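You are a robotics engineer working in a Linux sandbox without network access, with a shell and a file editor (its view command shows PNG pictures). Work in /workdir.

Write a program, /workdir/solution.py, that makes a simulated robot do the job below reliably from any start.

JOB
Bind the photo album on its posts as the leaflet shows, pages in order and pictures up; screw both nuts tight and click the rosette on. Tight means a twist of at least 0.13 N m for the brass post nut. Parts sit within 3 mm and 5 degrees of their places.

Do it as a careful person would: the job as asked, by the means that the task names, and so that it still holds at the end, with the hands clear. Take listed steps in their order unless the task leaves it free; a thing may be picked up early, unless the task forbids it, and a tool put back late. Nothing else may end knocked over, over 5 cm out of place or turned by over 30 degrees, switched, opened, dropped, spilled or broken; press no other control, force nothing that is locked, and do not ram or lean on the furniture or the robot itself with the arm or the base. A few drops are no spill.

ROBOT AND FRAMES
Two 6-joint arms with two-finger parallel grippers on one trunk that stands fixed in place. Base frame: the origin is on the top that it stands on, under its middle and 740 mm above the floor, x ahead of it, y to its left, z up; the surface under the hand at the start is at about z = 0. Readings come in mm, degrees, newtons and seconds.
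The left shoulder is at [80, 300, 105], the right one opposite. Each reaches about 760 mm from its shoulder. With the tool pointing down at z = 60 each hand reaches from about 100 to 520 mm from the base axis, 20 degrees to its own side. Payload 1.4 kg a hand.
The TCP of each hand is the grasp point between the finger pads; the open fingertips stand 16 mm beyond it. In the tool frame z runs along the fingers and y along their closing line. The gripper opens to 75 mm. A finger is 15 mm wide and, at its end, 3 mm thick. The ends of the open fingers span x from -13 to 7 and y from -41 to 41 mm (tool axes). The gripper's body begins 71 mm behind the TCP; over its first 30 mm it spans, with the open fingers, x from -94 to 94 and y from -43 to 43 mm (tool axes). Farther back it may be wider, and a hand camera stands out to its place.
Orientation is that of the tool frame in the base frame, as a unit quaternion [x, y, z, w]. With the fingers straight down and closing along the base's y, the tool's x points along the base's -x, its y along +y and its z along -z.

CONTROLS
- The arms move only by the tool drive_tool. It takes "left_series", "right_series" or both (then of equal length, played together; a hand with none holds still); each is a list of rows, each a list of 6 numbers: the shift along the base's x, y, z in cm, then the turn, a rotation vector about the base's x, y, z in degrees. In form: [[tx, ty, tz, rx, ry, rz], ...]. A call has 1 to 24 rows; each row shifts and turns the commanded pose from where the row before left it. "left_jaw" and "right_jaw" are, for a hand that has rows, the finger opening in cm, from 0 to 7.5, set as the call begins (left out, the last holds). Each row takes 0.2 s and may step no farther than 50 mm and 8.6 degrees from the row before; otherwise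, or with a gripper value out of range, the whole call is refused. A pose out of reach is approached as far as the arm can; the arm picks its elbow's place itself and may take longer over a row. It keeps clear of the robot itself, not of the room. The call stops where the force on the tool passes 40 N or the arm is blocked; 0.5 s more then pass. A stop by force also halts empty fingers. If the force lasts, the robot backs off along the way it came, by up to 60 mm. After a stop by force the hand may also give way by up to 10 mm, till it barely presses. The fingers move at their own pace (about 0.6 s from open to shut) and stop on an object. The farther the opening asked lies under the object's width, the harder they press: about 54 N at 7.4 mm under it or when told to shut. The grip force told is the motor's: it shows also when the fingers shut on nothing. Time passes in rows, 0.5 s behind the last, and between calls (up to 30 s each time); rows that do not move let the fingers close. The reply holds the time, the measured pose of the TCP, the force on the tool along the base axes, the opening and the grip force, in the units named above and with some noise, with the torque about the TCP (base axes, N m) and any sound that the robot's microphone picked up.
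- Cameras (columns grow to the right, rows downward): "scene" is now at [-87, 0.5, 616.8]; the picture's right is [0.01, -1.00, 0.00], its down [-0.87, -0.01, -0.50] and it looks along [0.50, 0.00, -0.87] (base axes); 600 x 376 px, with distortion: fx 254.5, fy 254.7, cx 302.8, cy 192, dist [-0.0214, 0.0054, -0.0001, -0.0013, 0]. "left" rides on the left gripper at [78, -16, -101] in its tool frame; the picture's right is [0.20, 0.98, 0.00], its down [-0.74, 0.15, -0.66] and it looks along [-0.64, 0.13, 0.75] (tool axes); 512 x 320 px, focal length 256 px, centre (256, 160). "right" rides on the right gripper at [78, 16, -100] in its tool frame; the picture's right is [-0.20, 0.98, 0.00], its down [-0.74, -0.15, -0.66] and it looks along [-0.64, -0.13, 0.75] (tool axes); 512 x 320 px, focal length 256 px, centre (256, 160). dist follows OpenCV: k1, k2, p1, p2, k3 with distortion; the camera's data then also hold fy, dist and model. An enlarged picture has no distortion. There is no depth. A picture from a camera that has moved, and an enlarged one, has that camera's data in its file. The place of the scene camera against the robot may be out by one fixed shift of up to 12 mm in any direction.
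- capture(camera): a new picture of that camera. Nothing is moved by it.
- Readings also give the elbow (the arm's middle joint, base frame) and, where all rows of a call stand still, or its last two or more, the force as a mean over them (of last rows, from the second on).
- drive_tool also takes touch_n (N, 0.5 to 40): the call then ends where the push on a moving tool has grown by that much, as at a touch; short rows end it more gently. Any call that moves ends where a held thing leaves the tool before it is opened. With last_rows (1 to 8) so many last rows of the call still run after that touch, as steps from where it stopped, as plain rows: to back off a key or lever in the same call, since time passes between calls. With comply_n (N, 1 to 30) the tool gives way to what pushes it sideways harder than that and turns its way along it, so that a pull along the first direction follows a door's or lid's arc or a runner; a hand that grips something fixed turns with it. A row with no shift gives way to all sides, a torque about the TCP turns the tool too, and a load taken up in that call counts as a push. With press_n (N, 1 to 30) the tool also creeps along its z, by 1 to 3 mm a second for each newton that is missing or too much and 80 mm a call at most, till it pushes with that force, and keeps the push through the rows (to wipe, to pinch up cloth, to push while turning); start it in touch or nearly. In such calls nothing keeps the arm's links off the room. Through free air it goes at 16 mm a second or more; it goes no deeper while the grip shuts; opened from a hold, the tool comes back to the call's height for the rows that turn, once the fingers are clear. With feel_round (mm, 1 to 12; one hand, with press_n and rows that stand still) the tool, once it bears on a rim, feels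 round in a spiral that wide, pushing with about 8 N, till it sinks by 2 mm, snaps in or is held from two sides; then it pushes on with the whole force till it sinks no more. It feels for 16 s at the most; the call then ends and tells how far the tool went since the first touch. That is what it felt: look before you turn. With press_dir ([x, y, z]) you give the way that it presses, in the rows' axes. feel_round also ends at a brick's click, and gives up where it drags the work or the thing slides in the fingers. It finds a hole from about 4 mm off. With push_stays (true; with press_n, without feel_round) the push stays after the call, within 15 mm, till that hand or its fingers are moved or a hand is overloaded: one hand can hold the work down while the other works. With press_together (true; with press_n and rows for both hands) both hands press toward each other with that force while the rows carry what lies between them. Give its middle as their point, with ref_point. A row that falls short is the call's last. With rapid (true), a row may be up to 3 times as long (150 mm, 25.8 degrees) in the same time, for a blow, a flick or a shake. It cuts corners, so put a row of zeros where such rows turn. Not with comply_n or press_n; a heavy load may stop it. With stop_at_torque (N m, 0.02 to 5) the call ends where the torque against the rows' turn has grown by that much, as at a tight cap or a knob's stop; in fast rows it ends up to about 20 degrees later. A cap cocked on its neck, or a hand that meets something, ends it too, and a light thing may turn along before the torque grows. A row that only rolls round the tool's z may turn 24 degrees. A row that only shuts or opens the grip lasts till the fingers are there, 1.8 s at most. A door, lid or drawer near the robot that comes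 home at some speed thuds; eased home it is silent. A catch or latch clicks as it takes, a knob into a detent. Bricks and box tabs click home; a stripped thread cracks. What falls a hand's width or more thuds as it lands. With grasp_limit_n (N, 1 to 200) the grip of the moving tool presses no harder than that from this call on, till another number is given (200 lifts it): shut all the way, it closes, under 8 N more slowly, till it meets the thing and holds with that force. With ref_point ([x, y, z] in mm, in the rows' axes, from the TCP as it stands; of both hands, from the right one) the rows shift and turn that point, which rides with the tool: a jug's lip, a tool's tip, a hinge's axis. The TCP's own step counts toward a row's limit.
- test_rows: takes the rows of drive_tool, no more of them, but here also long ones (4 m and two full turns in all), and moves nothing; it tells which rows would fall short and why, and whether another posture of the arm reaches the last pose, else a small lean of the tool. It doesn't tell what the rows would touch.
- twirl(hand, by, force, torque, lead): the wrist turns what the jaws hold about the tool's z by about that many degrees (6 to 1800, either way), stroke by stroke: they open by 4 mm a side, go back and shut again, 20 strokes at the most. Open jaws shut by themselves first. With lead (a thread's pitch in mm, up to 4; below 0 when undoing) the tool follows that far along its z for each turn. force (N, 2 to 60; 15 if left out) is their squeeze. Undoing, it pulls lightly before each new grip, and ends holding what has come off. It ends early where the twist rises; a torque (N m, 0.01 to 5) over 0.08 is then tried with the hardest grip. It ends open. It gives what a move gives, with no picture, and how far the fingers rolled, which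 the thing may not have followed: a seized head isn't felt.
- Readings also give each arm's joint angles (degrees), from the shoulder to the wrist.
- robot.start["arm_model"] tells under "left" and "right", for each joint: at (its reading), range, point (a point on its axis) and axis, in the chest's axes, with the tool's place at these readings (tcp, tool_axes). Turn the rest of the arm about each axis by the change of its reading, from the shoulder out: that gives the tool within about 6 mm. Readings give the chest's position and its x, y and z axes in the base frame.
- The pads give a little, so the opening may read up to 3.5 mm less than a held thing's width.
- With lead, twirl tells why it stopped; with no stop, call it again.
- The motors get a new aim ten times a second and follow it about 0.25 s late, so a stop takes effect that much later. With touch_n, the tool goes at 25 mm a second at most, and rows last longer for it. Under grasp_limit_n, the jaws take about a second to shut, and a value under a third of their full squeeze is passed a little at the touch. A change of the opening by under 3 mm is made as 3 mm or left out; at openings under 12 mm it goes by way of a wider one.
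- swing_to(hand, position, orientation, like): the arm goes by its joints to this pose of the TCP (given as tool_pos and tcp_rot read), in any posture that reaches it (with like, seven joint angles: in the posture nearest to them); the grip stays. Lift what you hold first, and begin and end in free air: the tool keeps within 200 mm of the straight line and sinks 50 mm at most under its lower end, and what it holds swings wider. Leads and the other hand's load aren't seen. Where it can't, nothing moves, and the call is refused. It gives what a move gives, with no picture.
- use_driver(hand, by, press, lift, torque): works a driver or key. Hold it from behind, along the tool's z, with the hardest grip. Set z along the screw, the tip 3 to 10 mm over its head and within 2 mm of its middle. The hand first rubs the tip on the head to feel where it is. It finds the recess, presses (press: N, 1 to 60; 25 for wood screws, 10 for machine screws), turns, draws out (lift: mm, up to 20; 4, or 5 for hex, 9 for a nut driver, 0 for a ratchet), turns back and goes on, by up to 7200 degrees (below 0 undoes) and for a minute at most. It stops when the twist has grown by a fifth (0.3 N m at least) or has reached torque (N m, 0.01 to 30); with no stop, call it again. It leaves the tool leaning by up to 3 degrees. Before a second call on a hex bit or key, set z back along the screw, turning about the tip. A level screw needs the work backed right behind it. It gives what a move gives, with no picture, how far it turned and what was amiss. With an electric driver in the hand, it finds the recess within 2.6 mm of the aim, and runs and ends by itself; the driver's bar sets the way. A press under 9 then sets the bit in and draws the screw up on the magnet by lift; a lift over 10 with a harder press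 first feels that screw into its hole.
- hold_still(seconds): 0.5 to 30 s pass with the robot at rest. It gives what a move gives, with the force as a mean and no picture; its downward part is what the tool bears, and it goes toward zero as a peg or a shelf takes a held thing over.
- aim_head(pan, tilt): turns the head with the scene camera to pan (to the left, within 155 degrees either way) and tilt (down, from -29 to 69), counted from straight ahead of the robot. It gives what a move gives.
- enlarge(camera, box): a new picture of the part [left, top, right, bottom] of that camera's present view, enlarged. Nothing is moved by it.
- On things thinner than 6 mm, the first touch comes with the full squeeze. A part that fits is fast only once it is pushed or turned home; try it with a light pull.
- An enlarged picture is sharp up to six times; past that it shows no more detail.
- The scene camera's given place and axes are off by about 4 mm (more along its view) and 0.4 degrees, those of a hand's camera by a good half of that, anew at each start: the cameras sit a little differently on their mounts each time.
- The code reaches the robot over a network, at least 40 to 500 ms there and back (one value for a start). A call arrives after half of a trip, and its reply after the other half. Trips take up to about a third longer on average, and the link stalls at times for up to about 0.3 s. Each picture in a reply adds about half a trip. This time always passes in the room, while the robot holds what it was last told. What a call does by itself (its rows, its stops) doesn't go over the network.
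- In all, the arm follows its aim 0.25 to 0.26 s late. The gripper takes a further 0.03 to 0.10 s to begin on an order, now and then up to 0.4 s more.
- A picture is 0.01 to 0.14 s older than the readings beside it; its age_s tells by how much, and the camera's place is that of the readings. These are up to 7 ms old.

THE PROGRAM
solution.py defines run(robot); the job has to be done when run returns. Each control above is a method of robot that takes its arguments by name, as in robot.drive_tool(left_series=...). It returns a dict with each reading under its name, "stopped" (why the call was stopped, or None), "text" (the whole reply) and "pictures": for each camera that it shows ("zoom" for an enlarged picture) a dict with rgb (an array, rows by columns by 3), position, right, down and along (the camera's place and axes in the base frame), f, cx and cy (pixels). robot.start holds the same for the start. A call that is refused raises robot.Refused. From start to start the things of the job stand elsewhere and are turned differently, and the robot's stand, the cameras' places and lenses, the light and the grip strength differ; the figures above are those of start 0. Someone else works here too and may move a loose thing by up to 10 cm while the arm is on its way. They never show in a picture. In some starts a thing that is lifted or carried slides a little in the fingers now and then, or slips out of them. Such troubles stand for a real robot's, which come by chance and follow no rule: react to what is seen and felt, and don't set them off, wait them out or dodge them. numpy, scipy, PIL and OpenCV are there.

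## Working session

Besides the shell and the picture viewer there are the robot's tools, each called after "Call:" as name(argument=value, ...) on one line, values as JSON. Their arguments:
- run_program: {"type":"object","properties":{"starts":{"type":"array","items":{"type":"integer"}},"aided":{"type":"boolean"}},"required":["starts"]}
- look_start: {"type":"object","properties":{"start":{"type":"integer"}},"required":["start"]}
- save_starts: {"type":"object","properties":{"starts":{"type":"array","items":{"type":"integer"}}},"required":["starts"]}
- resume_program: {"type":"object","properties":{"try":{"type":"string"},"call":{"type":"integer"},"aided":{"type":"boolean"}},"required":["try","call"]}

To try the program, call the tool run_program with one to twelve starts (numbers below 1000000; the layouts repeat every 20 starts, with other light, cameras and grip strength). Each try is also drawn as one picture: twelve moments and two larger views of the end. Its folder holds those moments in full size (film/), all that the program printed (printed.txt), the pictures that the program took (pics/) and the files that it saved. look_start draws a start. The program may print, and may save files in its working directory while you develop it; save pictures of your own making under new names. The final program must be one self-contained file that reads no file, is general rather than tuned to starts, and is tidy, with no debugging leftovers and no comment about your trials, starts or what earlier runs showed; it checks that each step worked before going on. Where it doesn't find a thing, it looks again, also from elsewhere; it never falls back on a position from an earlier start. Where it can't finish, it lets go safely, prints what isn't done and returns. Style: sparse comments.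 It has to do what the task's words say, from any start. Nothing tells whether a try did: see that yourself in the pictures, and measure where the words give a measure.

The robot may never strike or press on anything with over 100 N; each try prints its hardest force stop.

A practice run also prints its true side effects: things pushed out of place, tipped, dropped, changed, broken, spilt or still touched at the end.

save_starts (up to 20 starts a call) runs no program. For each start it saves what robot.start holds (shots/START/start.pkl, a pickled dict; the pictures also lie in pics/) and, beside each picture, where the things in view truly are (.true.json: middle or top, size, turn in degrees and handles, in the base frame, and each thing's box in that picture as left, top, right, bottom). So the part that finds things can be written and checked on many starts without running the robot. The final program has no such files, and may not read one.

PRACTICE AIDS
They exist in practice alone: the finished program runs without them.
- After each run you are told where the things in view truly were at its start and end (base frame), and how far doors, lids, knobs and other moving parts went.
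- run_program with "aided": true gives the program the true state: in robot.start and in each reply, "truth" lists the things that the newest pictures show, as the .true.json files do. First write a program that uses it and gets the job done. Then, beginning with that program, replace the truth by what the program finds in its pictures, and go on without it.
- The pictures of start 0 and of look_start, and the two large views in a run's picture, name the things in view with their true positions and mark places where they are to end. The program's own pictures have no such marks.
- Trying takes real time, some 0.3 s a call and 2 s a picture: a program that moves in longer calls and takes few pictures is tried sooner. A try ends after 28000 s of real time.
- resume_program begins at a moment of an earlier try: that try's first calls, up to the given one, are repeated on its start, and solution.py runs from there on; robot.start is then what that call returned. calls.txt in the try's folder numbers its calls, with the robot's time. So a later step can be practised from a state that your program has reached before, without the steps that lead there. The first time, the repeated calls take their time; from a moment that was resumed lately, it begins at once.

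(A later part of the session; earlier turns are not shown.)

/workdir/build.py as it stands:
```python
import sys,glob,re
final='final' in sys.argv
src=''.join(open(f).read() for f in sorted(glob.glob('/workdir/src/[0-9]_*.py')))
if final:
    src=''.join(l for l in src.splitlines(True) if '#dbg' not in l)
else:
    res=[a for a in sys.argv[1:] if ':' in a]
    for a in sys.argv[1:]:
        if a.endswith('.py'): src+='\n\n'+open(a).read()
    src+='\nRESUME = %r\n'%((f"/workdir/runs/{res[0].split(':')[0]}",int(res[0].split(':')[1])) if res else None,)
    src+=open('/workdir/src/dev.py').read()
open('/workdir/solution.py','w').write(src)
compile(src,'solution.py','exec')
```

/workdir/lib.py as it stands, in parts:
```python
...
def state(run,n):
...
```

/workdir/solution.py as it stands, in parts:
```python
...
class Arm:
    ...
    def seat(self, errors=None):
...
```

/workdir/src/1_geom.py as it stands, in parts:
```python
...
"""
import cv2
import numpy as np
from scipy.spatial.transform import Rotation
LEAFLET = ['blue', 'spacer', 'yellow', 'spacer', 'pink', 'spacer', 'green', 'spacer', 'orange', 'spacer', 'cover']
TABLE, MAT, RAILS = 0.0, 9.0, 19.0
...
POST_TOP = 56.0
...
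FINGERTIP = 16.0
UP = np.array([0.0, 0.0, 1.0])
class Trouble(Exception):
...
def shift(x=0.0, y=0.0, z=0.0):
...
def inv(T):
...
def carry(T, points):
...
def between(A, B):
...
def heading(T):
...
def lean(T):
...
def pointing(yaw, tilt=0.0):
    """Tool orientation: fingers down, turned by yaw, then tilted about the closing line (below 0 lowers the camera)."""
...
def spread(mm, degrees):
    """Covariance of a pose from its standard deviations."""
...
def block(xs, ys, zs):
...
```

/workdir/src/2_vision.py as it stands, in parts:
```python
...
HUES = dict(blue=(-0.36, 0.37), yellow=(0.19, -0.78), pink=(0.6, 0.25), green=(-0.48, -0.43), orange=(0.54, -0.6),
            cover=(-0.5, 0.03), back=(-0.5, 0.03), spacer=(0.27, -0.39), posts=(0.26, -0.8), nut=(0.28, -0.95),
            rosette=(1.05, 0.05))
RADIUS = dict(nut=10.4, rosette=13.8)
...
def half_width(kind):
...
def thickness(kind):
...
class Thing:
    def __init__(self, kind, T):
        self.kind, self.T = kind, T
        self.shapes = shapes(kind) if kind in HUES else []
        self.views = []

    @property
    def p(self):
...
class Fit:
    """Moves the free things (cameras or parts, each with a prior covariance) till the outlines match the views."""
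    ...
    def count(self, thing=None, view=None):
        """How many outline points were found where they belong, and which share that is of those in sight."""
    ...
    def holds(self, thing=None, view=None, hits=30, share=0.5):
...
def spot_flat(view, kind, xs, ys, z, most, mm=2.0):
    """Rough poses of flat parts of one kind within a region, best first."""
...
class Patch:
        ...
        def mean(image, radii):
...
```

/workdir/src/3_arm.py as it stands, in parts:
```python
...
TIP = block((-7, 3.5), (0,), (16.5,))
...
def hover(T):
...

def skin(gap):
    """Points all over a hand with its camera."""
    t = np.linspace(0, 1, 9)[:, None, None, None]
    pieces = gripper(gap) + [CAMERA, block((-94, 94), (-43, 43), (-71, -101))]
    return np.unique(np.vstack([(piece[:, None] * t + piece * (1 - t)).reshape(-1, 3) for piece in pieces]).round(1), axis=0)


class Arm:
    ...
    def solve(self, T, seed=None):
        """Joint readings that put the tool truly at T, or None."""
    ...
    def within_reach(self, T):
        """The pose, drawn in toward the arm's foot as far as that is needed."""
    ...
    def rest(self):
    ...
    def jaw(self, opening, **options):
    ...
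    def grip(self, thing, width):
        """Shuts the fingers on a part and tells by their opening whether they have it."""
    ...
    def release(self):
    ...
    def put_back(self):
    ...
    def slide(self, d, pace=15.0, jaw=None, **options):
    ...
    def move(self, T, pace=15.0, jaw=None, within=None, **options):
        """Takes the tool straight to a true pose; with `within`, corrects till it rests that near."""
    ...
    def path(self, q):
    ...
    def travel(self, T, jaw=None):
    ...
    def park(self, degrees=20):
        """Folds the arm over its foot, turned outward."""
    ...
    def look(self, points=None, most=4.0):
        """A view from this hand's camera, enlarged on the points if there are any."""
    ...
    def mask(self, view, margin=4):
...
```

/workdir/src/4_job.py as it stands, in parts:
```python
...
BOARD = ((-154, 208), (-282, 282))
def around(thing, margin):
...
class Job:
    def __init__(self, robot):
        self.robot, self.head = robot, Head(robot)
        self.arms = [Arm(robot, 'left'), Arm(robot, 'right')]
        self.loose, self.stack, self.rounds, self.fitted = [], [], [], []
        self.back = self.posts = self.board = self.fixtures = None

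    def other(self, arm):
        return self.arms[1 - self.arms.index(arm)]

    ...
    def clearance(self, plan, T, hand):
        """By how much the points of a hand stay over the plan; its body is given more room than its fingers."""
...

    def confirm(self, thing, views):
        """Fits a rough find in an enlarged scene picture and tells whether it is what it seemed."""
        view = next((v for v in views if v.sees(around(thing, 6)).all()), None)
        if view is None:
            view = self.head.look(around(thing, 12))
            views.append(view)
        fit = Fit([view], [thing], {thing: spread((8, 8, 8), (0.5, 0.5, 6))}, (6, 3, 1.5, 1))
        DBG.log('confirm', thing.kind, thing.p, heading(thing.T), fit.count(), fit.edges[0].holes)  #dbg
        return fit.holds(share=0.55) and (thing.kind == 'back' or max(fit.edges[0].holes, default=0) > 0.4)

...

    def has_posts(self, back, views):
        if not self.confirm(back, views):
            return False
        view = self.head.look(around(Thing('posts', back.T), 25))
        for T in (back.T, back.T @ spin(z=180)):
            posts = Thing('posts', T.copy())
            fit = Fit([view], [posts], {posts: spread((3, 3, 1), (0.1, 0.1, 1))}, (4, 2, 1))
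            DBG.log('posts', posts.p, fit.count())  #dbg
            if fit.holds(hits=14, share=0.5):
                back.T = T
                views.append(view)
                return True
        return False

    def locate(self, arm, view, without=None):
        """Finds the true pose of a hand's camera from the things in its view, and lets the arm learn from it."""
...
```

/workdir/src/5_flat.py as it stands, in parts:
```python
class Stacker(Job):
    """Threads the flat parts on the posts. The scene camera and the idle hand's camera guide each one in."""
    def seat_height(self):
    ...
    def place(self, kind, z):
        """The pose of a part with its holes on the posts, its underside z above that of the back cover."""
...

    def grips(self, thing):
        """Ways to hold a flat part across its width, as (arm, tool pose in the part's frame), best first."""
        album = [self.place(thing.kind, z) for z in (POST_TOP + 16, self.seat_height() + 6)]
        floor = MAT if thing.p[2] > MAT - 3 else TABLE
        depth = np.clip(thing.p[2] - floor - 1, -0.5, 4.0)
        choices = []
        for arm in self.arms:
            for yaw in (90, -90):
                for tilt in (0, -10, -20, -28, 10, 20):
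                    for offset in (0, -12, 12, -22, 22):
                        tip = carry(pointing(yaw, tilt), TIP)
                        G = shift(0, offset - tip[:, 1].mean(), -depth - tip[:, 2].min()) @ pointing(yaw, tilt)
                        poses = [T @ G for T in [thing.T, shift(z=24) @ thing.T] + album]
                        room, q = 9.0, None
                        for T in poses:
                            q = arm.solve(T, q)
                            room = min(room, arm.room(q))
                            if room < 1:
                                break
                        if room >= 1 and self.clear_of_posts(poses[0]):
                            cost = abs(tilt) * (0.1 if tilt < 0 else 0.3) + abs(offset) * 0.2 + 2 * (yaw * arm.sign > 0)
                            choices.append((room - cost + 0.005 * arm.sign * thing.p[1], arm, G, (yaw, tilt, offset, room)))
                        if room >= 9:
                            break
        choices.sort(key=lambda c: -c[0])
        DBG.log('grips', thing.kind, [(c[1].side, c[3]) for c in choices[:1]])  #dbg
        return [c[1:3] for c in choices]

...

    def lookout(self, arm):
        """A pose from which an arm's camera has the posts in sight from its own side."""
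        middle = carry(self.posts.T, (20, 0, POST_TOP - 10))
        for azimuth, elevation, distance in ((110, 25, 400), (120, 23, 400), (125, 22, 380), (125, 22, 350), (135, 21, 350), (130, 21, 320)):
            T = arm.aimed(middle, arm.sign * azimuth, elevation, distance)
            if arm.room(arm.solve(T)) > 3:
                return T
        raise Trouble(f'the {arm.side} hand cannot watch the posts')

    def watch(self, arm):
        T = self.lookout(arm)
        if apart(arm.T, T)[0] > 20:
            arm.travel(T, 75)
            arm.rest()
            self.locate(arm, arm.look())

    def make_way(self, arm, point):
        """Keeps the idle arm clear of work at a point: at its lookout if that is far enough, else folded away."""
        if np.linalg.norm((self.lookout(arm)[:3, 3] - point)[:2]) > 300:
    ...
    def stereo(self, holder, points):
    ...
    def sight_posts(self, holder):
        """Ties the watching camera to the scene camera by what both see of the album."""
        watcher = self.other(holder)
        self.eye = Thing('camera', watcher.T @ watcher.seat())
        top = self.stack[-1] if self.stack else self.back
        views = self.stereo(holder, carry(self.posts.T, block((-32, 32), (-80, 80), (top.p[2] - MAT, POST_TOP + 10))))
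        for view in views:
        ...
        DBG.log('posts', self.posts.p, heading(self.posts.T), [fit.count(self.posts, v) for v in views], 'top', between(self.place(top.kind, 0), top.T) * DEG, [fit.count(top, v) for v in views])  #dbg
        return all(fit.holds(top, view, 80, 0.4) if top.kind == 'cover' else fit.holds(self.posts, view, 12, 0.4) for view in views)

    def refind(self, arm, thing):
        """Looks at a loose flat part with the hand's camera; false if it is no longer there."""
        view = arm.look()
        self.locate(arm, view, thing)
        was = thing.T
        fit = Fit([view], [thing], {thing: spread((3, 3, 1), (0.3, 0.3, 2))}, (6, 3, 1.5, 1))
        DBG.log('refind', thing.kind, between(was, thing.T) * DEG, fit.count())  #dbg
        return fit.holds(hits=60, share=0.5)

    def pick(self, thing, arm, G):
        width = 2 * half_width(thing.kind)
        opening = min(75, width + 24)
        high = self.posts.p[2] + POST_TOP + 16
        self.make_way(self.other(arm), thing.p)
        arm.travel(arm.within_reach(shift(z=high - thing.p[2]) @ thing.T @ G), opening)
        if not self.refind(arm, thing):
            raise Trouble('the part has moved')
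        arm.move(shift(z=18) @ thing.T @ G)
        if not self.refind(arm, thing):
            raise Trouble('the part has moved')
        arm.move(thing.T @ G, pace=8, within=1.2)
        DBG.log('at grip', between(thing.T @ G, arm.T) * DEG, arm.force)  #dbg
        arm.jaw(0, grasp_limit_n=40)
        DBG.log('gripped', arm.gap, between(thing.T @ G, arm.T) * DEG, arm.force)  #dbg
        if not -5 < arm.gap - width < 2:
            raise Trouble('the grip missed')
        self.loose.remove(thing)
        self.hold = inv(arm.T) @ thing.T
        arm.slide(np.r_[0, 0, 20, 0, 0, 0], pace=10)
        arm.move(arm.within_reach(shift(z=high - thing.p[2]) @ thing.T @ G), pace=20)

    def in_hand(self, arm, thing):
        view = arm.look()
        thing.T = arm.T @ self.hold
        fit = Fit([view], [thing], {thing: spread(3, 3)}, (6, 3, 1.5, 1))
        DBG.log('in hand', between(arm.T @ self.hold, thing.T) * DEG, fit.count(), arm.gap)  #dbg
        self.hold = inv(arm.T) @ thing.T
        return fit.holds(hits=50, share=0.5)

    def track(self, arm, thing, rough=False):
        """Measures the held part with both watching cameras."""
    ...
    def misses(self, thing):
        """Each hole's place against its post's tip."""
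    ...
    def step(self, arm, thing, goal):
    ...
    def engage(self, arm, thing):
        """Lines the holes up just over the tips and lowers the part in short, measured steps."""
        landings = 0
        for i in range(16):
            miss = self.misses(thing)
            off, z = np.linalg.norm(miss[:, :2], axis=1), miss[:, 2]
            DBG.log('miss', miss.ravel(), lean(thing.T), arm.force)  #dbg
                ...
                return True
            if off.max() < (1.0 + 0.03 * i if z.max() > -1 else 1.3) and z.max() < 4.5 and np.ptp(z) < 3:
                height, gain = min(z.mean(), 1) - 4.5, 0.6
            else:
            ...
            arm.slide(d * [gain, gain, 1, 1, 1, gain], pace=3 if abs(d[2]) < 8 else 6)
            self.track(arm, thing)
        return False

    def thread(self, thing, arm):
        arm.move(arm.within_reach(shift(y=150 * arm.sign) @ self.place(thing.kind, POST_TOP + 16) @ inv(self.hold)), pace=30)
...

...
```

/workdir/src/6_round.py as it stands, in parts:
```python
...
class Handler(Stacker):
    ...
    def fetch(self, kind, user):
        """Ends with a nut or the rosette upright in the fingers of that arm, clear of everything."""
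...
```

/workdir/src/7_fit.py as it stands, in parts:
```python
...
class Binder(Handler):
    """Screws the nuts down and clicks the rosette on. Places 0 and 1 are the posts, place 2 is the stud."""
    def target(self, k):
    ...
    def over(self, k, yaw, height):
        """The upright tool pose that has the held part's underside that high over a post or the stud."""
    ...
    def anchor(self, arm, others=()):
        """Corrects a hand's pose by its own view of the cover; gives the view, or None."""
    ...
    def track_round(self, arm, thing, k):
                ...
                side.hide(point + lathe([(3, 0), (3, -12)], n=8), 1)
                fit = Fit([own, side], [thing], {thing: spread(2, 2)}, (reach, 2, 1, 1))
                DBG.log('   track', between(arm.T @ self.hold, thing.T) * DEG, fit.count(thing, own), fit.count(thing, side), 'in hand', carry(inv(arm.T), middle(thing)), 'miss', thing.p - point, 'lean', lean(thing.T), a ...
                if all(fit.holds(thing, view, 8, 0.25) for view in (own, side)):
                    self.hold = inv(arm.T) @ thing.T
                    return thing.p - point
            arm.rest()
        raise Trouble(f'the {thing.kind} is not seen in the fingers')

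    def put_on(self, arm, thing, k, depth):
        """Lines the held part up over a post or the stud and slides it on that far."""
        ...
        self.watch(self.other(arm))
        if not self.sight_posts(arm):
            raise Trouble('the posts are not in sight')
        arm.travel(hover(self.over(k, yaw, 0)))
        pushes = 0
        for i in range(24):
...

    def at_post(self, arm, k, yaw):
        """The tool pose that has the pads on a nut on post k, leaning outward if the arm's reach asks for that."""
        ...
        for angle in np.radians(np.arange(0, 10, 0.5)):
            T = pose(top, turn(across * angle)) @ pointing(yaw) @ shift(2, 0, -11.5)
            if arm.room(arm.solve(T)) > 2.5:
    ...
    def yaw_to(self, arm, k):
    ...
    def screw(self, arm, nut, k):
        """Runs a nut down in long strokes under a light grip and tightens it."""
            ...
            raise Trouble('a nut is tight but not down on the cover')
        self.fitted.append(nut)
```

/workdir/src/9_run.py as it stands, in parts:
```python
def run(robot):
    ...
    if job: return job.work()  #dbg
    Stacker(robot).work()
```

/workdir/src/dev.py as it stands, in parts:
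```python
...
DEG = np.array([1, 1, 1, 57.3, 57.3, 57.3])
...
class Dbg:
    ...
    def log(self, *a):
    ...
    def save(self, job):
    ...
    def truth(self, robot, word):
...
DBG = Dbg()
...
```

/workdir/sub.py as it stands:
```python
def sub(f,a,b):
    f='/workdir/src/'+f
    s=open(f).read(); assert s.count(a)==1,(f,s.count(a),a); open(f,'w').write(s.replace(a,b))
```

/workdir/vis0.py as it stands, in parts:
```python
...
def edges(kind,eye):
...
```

```bash
cd /workdir && python3 - <<'E'
from sub import sub
s=open('src/5_flat.py').read()
a=s.index("    def grips(self, thing):"); b=s.index("    def lookout(self, arm):")
s=s[:a]+'''    def grip_across(self, thing, plan, yaw, tilt, offset):
        """A grip across a flat part's width that goes as deep as its surroundings allow: cost, pose on it, opening."""
        tip, choices = carry(pointing(yaw, tilt), TIP), []
        G = shift(0, offset - tip[:, 1].mean(), -4 - tip[:, 2].min()) @ pointing(yaw, tilt)
        for spare in (20, 10):
            opening = min(75, 2 * half_width(thing.kind) + spare)
            rise = max(0, 0.5 - self.clearance(plan, thing.T @ G, skin(opening)))
            cost = rise / 2 + 3 * max(0, rise - 5) + 20 / spare + abs(tilt) * (0.1 if tilt < 0 else 0.3) + abs(offset) * 0.2
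            choices.append((cost, shift(z=min(rise, 5)) @ G, opening))
        return min(choices, key=lambda c: c[0])

    def plan_flat(self, thing):
        """The best grip with which an arm can both take a flat part and thread it, as (arm, pose on it, opening)."""
        album = [self.place(thing.kind, z) for z in (POST_TOP + 16, self.seat_height() + 6)]
        plan, choices = self.heights(thing), []
        for yaw, tilt, offset in block((90, -90), (0, -10, -20, -28, 10, 20), (0, -12, 12, -22, 22)):
            cost, G, opening = self.grip_across(thing, plan, yaw, tilt, offset)
            for arm in self.arms:
                room, q = 9.0, None
                if choices and cost + 2 * (yaw * arm.sign > 0) > min(c[0] for c in choices) + 11:
                    continue
                for T in [thing.T, shift(z=24) @ thing.T] + album:
                    if room >= 1:
                        q = arm.solve(T @ G, q)
                        room = min(room, arm.room(q))
                if room >= 1:
                    choices.append((cost + 2 * (yaw * arm.sign > 0) - room - 0.005 * arm.sign * thing.p[1], arm, G, opening))
        if not choices:
            raise Trouble(f'the {thing.kind} part cannot be gripped where it lies')
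        best = min(choices, key=lambda c: c[0])
        DBG.log('grips', thing.kind, best[1].side, best[0], best[2][:3, 3], heading(best[2]), 180 - lean(best[2]), best[3])  #dbg
        return best[1:]

'''+s[b:]
a=s.index("    def refind(self, arm, thing):"); b=s.index("    def in_hand(self, arm, thing):")
s=s[:a]+'''    def refind(self, arm, thing):
        """Measures a loose flat part with the hand's camera, and with the scene camera too if it is off its rails."""
        views, play = [arm.look()], spread((3, 3, 1), (0.3, 0.3, 2))
        self.locate(arm, views[0], thing)
        if thing.astray:
            views, play = views + [self.head.look(around(thing, 12))], spread(5, 5)
            arm.mask(views[1])
        was = thing.T  #dbg
        fit = Fit(views, [thing], {thing: play}, (6, 3, 1.5, 1))
        DBG.log('refind', thing.kind, between(was, thing.T) * DEG, fit.count(thing, views[0]), fit.edges[0].holes)  #dbg
        if not fit.holds(thing, views[0], 50, 0.5):
            raise Trouble(f'the {thing.kind} part has moved')

    def pick(self, kind):
        known = [t for t in self.loose if t.kind == kind]
        if not known:
            raise Trouble(f'no {kind} part is to be seen')
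        thing = min(known, key=lambda t: (not t.astray, t.p[0]))
        for _ in range(1 + thing.astray):
            arm, G, opening = self.plan_flat(thing)
            high = arm.within_reach(shift(z=max(20, MAT + POST_TOP + 16 - thing.p[2])) @ thing.T @ G)
            self.make_way(self.other(arm), thing.p)
            arm.travel(high, opening)
            self.refind(arm, thing)
        arm.move(shift(z=18) @ thing.T @ G)
        self.refind(arm, thing)
        arm.move(thing.T @ G, pace=8, within=1.2)
        DBG.log('at grip', between(thing.T @ G, arm.T) * DEG, arm.force)  #dbg
        if not arm.grip(thing, 2 * half_width(kind)):
            arm.jaw(opening)
            raise Trouble(f'the grip missed the {kind} part')
        self.loose.remove(thing)
        self.hold = inv(arm.T) @ thing.T
        arm.slide(np.r_[0, 0, 20, 0, 0, 0], pace=10)
        arm.move(high, pace=20)
        return arm

'''+s[b:]
a=s.index("    def thread(self, thing, arm):")
s=s[:a]+'''    def lower(self, arm, thing):
        """Takes a threaded part down the posts till the fingertips are just over the stack."""
        tips = carry(inv(self.posts.T) @ arm.T, TIP)[:, 2].min() - carry(inv(self.posts.T), thing.p)[2]
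        z = self.seat_height() + 4 * (thing.kind == 'spacer') + 2 - min(tips, 0)
        for _ in range(6):
            height = POST_TOP + self.misses(thing)[:, 2].mean()
            if height < z + 2 or arm.force[2] > 20:
                break
            d = self.step(arm, thing, self.place(thing.kind, max(z, height - 15)))
            arm.slide(d * [0.8, 0.8, 1, 0.7, 0.7, 0.5], pace=5)
            if not self.track(arm, thing, True):
                break
            DBG.log('low', z - POST_TOP, self.misses(thing).ravel(), lean(thing.T), arm.force)  #dbg

    def beside(self, arm, T):
        return arm.within_reach(shift(0, 150 * arm.sign, self.posts.p[2] + POST_TOP + 35 - T[2, 3]) @ T)

    def thread(self, arm, thing):
        ready = self.place(thing.kind, POST_TOP + 16)
        arm.move(self.beside(arm, ready @ inv(self.hold)), pace=30)
        self.watch(self.other(arm))
        self.in_hand(arm, thing)
        self.sight_posts(arm)
        arm.move(ready @ inv(self.hold), pace=25)
        self.engage(arm, thing)
        self.lower(arm, thing)
        arm.release()
        arm.move(shift(z=self.posts.p[2] + POST_TOP + 18 - thing.p[2]) @ arm.T)

    def hanging(self, arm, kind):
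        """The next part as both watching cameras see it on the posts, or None."""
        views = self.stereo(arm, carry(self.posts.T, block((-32, 32), (-80, 80), (0, POST_TOP + 10))))
        for z in np.arange(self.seat_height(), POST_TOP, 6):
            thing = Thing(kind, self.place(kind, z))
            fit = Fit(views, [thing], {thing: spread((1, 1, 3), (2, 4, 0.5))}, (4, 2, 1))
            DBG.log('hanging', z - self.seat_height(), between(self.place(kind, self.seat_height()), thing.T) * DEG, [fit.count(thing, v) for v in views])  #dbg
            if fit.holds(thing, views[0], 50, 0.4) and fit.holds(hits=110, share=0.45) and np.abs(self.misses(thing)[:, :2]).max() < 3:
                return thing
        return None

    def seated(self, arm, kind):
        """Tells whether the next part is on the stack; one that has caught on the posts is pushed down first."""
        for _ in range(3):
            arm.travel(self.beside(arm, self.posts.T @ pointing(-90 * arm.sign)), 75)
            self.watch(self.other(arm))
            thing = self.hanging(arm, kind)
            if thing is None:
                return False
            heights = self.misses(thing)[:, 2] + POST_TOP - self.seat_height()
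            if heights.max() < 4:
                thing.T = self.place(kind, self.seat_height())
                self.stack.append(thing)
                return True
            y = -20 if heights[0] > heights[1] else 20
            T = self.posts.T @ shift(20, y, self.seat_height() + thickness(kind) + FINGERTIP + 2) @ pointing(-90 * arm.sign, -15)
            arm.travel(arm.within_reach(hover(T)), 0)
            arm.move(shift(z=heights.max() + 4) @ T)
            arm.move(T, pace=5, touch_n=12)
            arm.rise()
        raise Trouble(f'the {kind} part sticks on the posts')

    def add(self, kind):
        arm = next((arm for arm in self.arms if arm.load), None)
        if arm is None and self.disturbed:
            if self.placer and self.seated(self.placer, kind):
                return
            self.review()
        self.placer = arm = arm or self.pick(kind)
        self.thread(arm, arm.load)
        if not self.seated(arm, kind):
            raise Trouble(f'the {kind} part is not on the posts')
        self.placer = None
'''
open('src/5_flat.py','w').write(s)
sub('5_flat.py',"""        return all(fit.holds(top, view, 80, 0.4) if top.kind == 'cover' else fit.holds(self.posts, view, 12, 0.4) for view in views)
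""","""        if not all(fit.holds(top, view, 80, 0.4) if top.kind == 'cover' else fit.holds(self.posts, view, 12, 0.4) for view in views):
            raise Trouble('the posts are not in sight')
""")
sub('5_flat.py',"""        self.hold = inv(arm.T) @ thing.T
        return fit.holds(hits=50, share=0.5)
""","""        if not fit.holds(hits=40, share=0.45):
            raise Trouble(f'the {thing.kind} part is askew in the fingers')
        self.hold = inv(arm.T) @ thing.T
""")
sub('5_flat.py',"""                self.hold = inv(arm.T) @ thing.T
                return
            arm.rest()
            rough = True
        raise Trouble('the held part is not seen')
""","""                self.hold = inv(arm.T) @ thing.T
                return True
            arm.rest()
            rough = True
        return False
""")
sub('5_flat.py',"""        for i in range(16):
            miss = self.misses(thing)
""","""        for i in range(18):
            if not self.track(arm, thing, i == 0):
                break
            miss = self.misses(thing)
""")
sub('5_flat.py',"""                return True
            if off.max()""","""                return
            if off.max()""")
sub('5_flat.py',"""            self.track(arm, thing)
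        return False
""","""        raise Trouble(f'the {thing.kind} part does not go on the posts')
""")
sub('2_vision.py',"""        self.views = []

    @property""","""        self.views, self.astray = [], False

    @property""")
sub('4_job.py',"""        self.back = self.posts = self.board = self.fixtures = None
""","""        self.back = self.posts = self.board = self.fixtures = None
        self.hold = self.eye = self.placer = None
        self.disturbed, self.done = False, 0
""")
sub('4_job.py',"""    def confirm(self, thing, views):
""","""    def confirm(self, thing, views, play=spread((8, 8, 8), (0.5, 0.5, 6))):
""")
sub('4_job.py',"""{thing: spread((8, 8, 8), (0.5, 0.5, 6))}, (6, 3, 1.5, 1))""","""{thing: play}, (6, 3, 1.5, 1))""")
sub('4_job.py',"""    def has_posts(""","""    def review(self):
        \"\"\"Checks that the loose flat parts still lie where they did, and looks for those that are missing.\"\"\"
        wanted = LEAFLET[len(self.stack):]
        xs, ys = self.back.p[0] + np.array([-260, 210]), self.back.p[1] + np.array([-340, 340])
        for degrees in (80, 20):
            for arm in self.arms:
                arm.park(degrees)
            views = []
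            self.loose = [t for t in self.loose if not t.astray and self.confirm(t, views, spread((1, 1, 0.05), (0.02, 0.02, 1)))]
            wide = self.head.look(block(xs, ys, (MAT,)))
            for kind in sorted(set(wanted)):
                for thing in (t for z in (RAILS, MAT + 40) for t in spot_flat(wide, kind, xs, ys, z, 8)):
                    same = [t for t in self.loose if t.kind == kind]
                    if len(same) >= wanted.count(kind):
                        break
                    if self.confirm(thing, views, spread((10, 10, 15), (8, 8, 6))):
                        if all(np.linalg.norm((thing.p - t.p)[:2]) > 8 for t in same + [t for t in self.stack + [self.back] if HUES[t.kind] == HUES[kind]]):
                            thing.astray = True
                            self.loose.append(thing)
                            DBG.log('astray', kind, thing.p, heading(thing.T), lean(thing.T), DBG.truth(self.robot, kind))  #dbg
            if len(self.loose) == len(wanted):
                return

    def has_posts(""")
# ---- fit
sub('7_fit.py',"""        if not self.sight_posts(arm):
            raise Trouble('the posts are not in sight')
        arm.travel(hover(self.over(k, yaw, 0)))
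""","""        self.sight_posts(arm)
        arm.travel(hover(self.over(k, yaw, 0)))
        self.placer = arm
""")
sub('7_fit.py',"""fit = Fit([own, side], [thing], {thing: spread(2, 2)}""","""fit = Fit([own, side], [thing], {thing: spread(2, 2 if k < 2 else 0.3)}""")
sub('7_fit.py',"""shift(2, 0, -11.5)""","""shift(2, 0, -11.5 if k < 2 else -14)""")
sub('7_fit.py',"""        self.fitted.append(nut)
""","""
    def resume(self, arm, kind, k):
        \"\"\"The part that an earlier go has left on a post or the stud, with the open fingers round it; or None.\"\"\"
        T = self.at_post(arm, k, self.yaw_to(arm, k) - 60)
        arm.travel(self.beside(arm, T), 45)
        self.watch(self.other(arm))
        self.sight_posts(arm)
        for depth in (6, 10):
            thing = Thing(kind, shift(*self.target(k) - depth * UP))
            if self.depth(arm, thing, k) > 2:
                arm.travel(arm.within_reach(hover(T)))
                self.anchor(arm, [thing])
                arm.move(T, within=1.5)
                return thing
        return None

    def mount(self, kind, k):
        \"\"\"Gets a round part on its post or stud with the nearer arm, and leaves the hand there.\"\"\"
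        arm = min(self.arms, key=lambda a: np.linalg.norm(a.pivots[0] - self.posts.p))
        thing = self.resume(arm, kind, k) if self.placer and not arm.load else None
        if thing is None:
            thing = arm.load or self.fetch(kind, arm)
            DBG.save(self)  #dbg
            self.put_on(arm, thing, k, 5 if k < 2 else 3.5)
        return arm, thing

    def fit_nut(self, k):
        arm, nut = self.mount('nut', k)
        self.screw(arm, nut, k)
        self.fitted.append(nut)

    def click_on(self):
        \"\"\"Presses the rosette on its stud a little harder each time, till it snaps.\"\"\"
        arm, rosette = self.mount('rosette', 2)
        if not (arm.load or arm.grip(rosette, 2 * RADIUS['rosette'])):
            raise Trouble('the fingers do not find the rosette on its stud')
        aim = arm.T[2, 3]
        for _ in range(16):
            reply, aim = arm.slide(np.r_[0, 0, -2, 0, 0, 0], pace=2), aim - 2
            DBG.log('press', arm.T[:3, 3], lean(arm.T), arm.force)  #dbg
            snapped = 'snap' in str(reply.get('heard'))
            if snapped or reply['stopped'] or arm.force[2] > 34:
                break
        if not reply['stopped']:
            arm.slide(np.r_[0, 0, max(0, arm.T[2, 3] - aim - 3), 0, 0, 0], pace=4)
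        arm.release()
        arm.slide(np.r_[0, 0, 25, 0, 0, 0])
        if self.depth(arm, rosette, 2) < (4.5 if snapped else 6.6):
            raise Trouble('the rosette has not clicked on')
        self.fitted.append(rosette)

    def recover(self, keep):
        \"\"\"Gets both hands clear. Unless it is to be kept for another go, a held part goes back to where it lay.\"\"\"
        for arm in sorted(self.arms, key=lambda a: np.linalg.norm(a.T[:3, 3] - (self.posts.p if self.posts else 0))):
            try:
                arm.rest()
                if not arm.load and arm.gap < 60:
                    arm.release()
                arm.rise()
                if arm.load and not keep:
                    arm.put_back()
                if not arm.load:
                    arm.park()
            except (Trouble, self.robot.Refused) as trouble:
                print(f'While clearing the {arm.side} hand: {trouble}.')

    def work(self):
        steps = [('finding the parts', self.survey)] + [(f'calibrating the {arm.side} arm', self.calibrate, arm) for arm in self.arms]
        steps += [(f'the {kind} part', self.add, kind) for kind in LEAFLET]
        steps += [('the first nut', self.fit_nut, 0), ('the second nut', self.fit_nut, 1), ('the rosette', self.click_on)]
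        failures = 0
        while self.done < len(steps) and failures < 6:
            DBG.save(self)  #dbg
            name, step, *arguments = steps[self.done]
            try:
                step(*arguments)
                self.done, failures, self.disturbed, self.placer = self.done + 1, 0, False, None
            except (Trouble, self.robot.Refused) as trouble:
                print(f'Trouble with {name}: {trouble}.')
                failures, self.disturbed = failures + 1, True
                self.recover(keep=failures % 2)
        self.recover(keep=False)
        print('Not done: ' + ', '.join(step[0] for step in steps[self.done:]) + '.' if self.done < len(steps) else 'The album is bound.')
""")
sub('5_flat.py',"""            raise Trouble(f'the {kind} part is not on the posts')
        self.placer = None
""","""            raise Trouble(f'the {kind} part is not on the posts')
""")
sub('9_run.py',"Stacker(robot)","Binder(robot)")
sub('3_arm.py',"def skin(gap):","@lru_cache\ndef skin(gap):")
sub('1_geom.py',"import cv2\n","from functools import lru_cache\n\nimport cv2\n")
E
python3 build.py && cat > /tmp/g1.py <<'E'
import sys,time;sys.path.insert(0,'/workdir')
from lib import *
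import io,contextlib
job=state('016_start0',467)
P={'blue':(341,282),'yellow':(515,-108),'pink':(515,282),'green':(254,282),'orange':(428,-108),'cover':(428,282)}
sp=[(255,-108),(305,-108),(355,-108),(455,87),(505,87)]
rng=np.random.default_rng(int(sys.argv[1]))
for dx,dy in ((0,0),(-50,50),(0,50),(0,100),(0,200)):
    for a in job.arms:
        a.errors=np.zeros(27);a.errors[:6]=np.radians(rng.normal(0,float(sys.argv[2]),6))
    job.posts.T=shift(350+dx,87+dy,9);job.stack=[];job.rounds=[];job.fitted=[]
    job.board=shift(350+dx,87+dy,0)
    it=iter(sp)
    job.loose=[Thing(k,shift(dx,dy,19)@shift(*(P[k] if k in P else next(it)))) for k in LEAFLET]
    job.fixtures = [carry(job.board, block(*BOARD, (MAT,))), carry(job.board, block((-37, 37), (-84, 84), (RAILS,)))]
    for thing in job.loose:
        w = max(15, half_width(thing.kind) - 3)
        job.fixtures += [carry(thing.T, block((-w, w), (y - 4, y + 4), (0,))) for y in (-44, 44)]
    out=[];t0=time.time()
    for t in list(job.loose):
        with contextlib.redirect_stdout(io.StringIO()): arm,G,op=Stacker.plan_flat(job,t)
        tip=carry(G,TIP)
        out.append(f"{t.kind[:2]}:{arm.side[0]},{heading(G):.0f},{180-lean(G):.0f},o{tip[:,1].mean():.0f},d{-tip[:,2].min():.1f},{op:.0f}")
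        job.loose.remove(t);t.T=job.place(t.kind,job.seat_height());job.stack.append(t)
    print((dx,dy),*out,round(time.time()-t0))
E
python3 /tmp/g1.py 0 0
```

```text
(0, 0) bl:l,90,0,o0,d4.0,75 sp:r,-90,20,o0,d4.0,36 ye:r,-90,20,o0,d4.0,75 sp:r,-90,20,o0,d4.0,36 pi:l,90,0,o0,d4.0,75 sp:r,-90,20,o0,d4.0,36 gr:l,90,0,o0,d4.0,75 sp:l,90,10,o-0,d4.0,36 or:r,-90,20,o0,d4.0,75 sp:l,90,20,o0,d4.0,36 co:l,90,0,o0,d4.0,75 3
(-50, 50) bl:l,90,0,o0,d4.0,75 sp:l,90,0,o0,d4.0,36 ye:r,-90,20,o0,d4.0,75 sp:l,90,0,o0,d4.0,36 pi:l,90,0,o0,d4.0,75 sp:l,90,0,o0,d4.0,36 gr:l,90,0,o0,d4.0,75 sp:l,90,0,o0,d4.0,36 or:l,90,10,o-0,d4.0,75 sp:l,90,0,o0,d4.0,36 co:l,90,0,o0,d4.0,75 3
(0, 50) bl:l,90,0,o0,d4.0,75 sp:l,90,0,o0,d4.0,36 ye:r,-90,28,o0,d4.0,75 sp:l,90,0,o0,d4.0,36 pi:l,90,0,o0,d4.0,75 sp:l,90,10,o-0,d4.0,36 gr:l,90,0,o0,d4.0,75 sp:l,90,0,o0,d4.0,36 or:l,90,20,o0,d4.0,75 sp:l,90,10,o-0,d4.0,36 co:l,90,0,o0,d4.0,75 3
(0, 100) bl:l,90,0,o0,d4.0,75 sp:l,90,0,o0,d4.0,36 ye:r,-90,28,o-22,d4.0,75 sp:l,90,0,o0,d4.0,36 pi:l,90,0,o0,d4.0,75 sp:l,90,0,o0,d4.0,36 gr:l,90,0,o0,d4.0,75 sp:l,90,0,o0,d4.0,36 or:l,90,10,o-0,d4.0,75 sp:l,90,10,o-0,d4.0,36 co:l,90,0,o0,d4.0,75 3
(0, 200) bl:l,-90,0,o0,d4.0,75 sp:l,90,0,o0,d4.0,36 ye:l,90,20,o0,d4.0,75 sp:l,90,0,o0,d4.0,36 pi:l,90,0,o0,d4.0,75 sp:l,90,0,o0,d4.0,36 gr:l,-90,0,o0,d4.0,75 sp:l,90,0,o0,d4.0,36 or:l,90,0,o0,d4.0,75 sp:l,90,0,o0,d4.0,36 co:l,90,0,o0,d4.0,75 2
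```

```bash
cd /workdir && python3 - <<'E'
from sub import sub
sub('5_flat.py',"""            self.locate(arm, arm.look())

    def make_way""","""            self.locate(arm, arm.look())
            self.eye = Thing('camera', arm.T @ arm.seat())

    def make_way""")
sub('7_fit.py',"""        steps = [('finding the parts', self.survey)] + [(f'calibrating the {arm.side} arm', self.calibrate, arm) for arm in self.arms]
""","""        steps = [('finding the album', self.survey), ('finding the small parts', self.scan)]
        steps += [(f'calibrating the {arm.side} arm', self.calibrate, arm) for arm in self.arms]
""")
sub('7_fit.py',"""                print(f'Trouble with {name}: {trouble}.')
""","""                print(f'Trouble with {name}: {trouble}.')
                DBG.log('TROUBLE', traceback.format_exc()[-600:])  #dbg
""")
E
python3 build.py && python3 -m pyflakes solution.py 2>/dev/null | head
```

```text
(no output)
```

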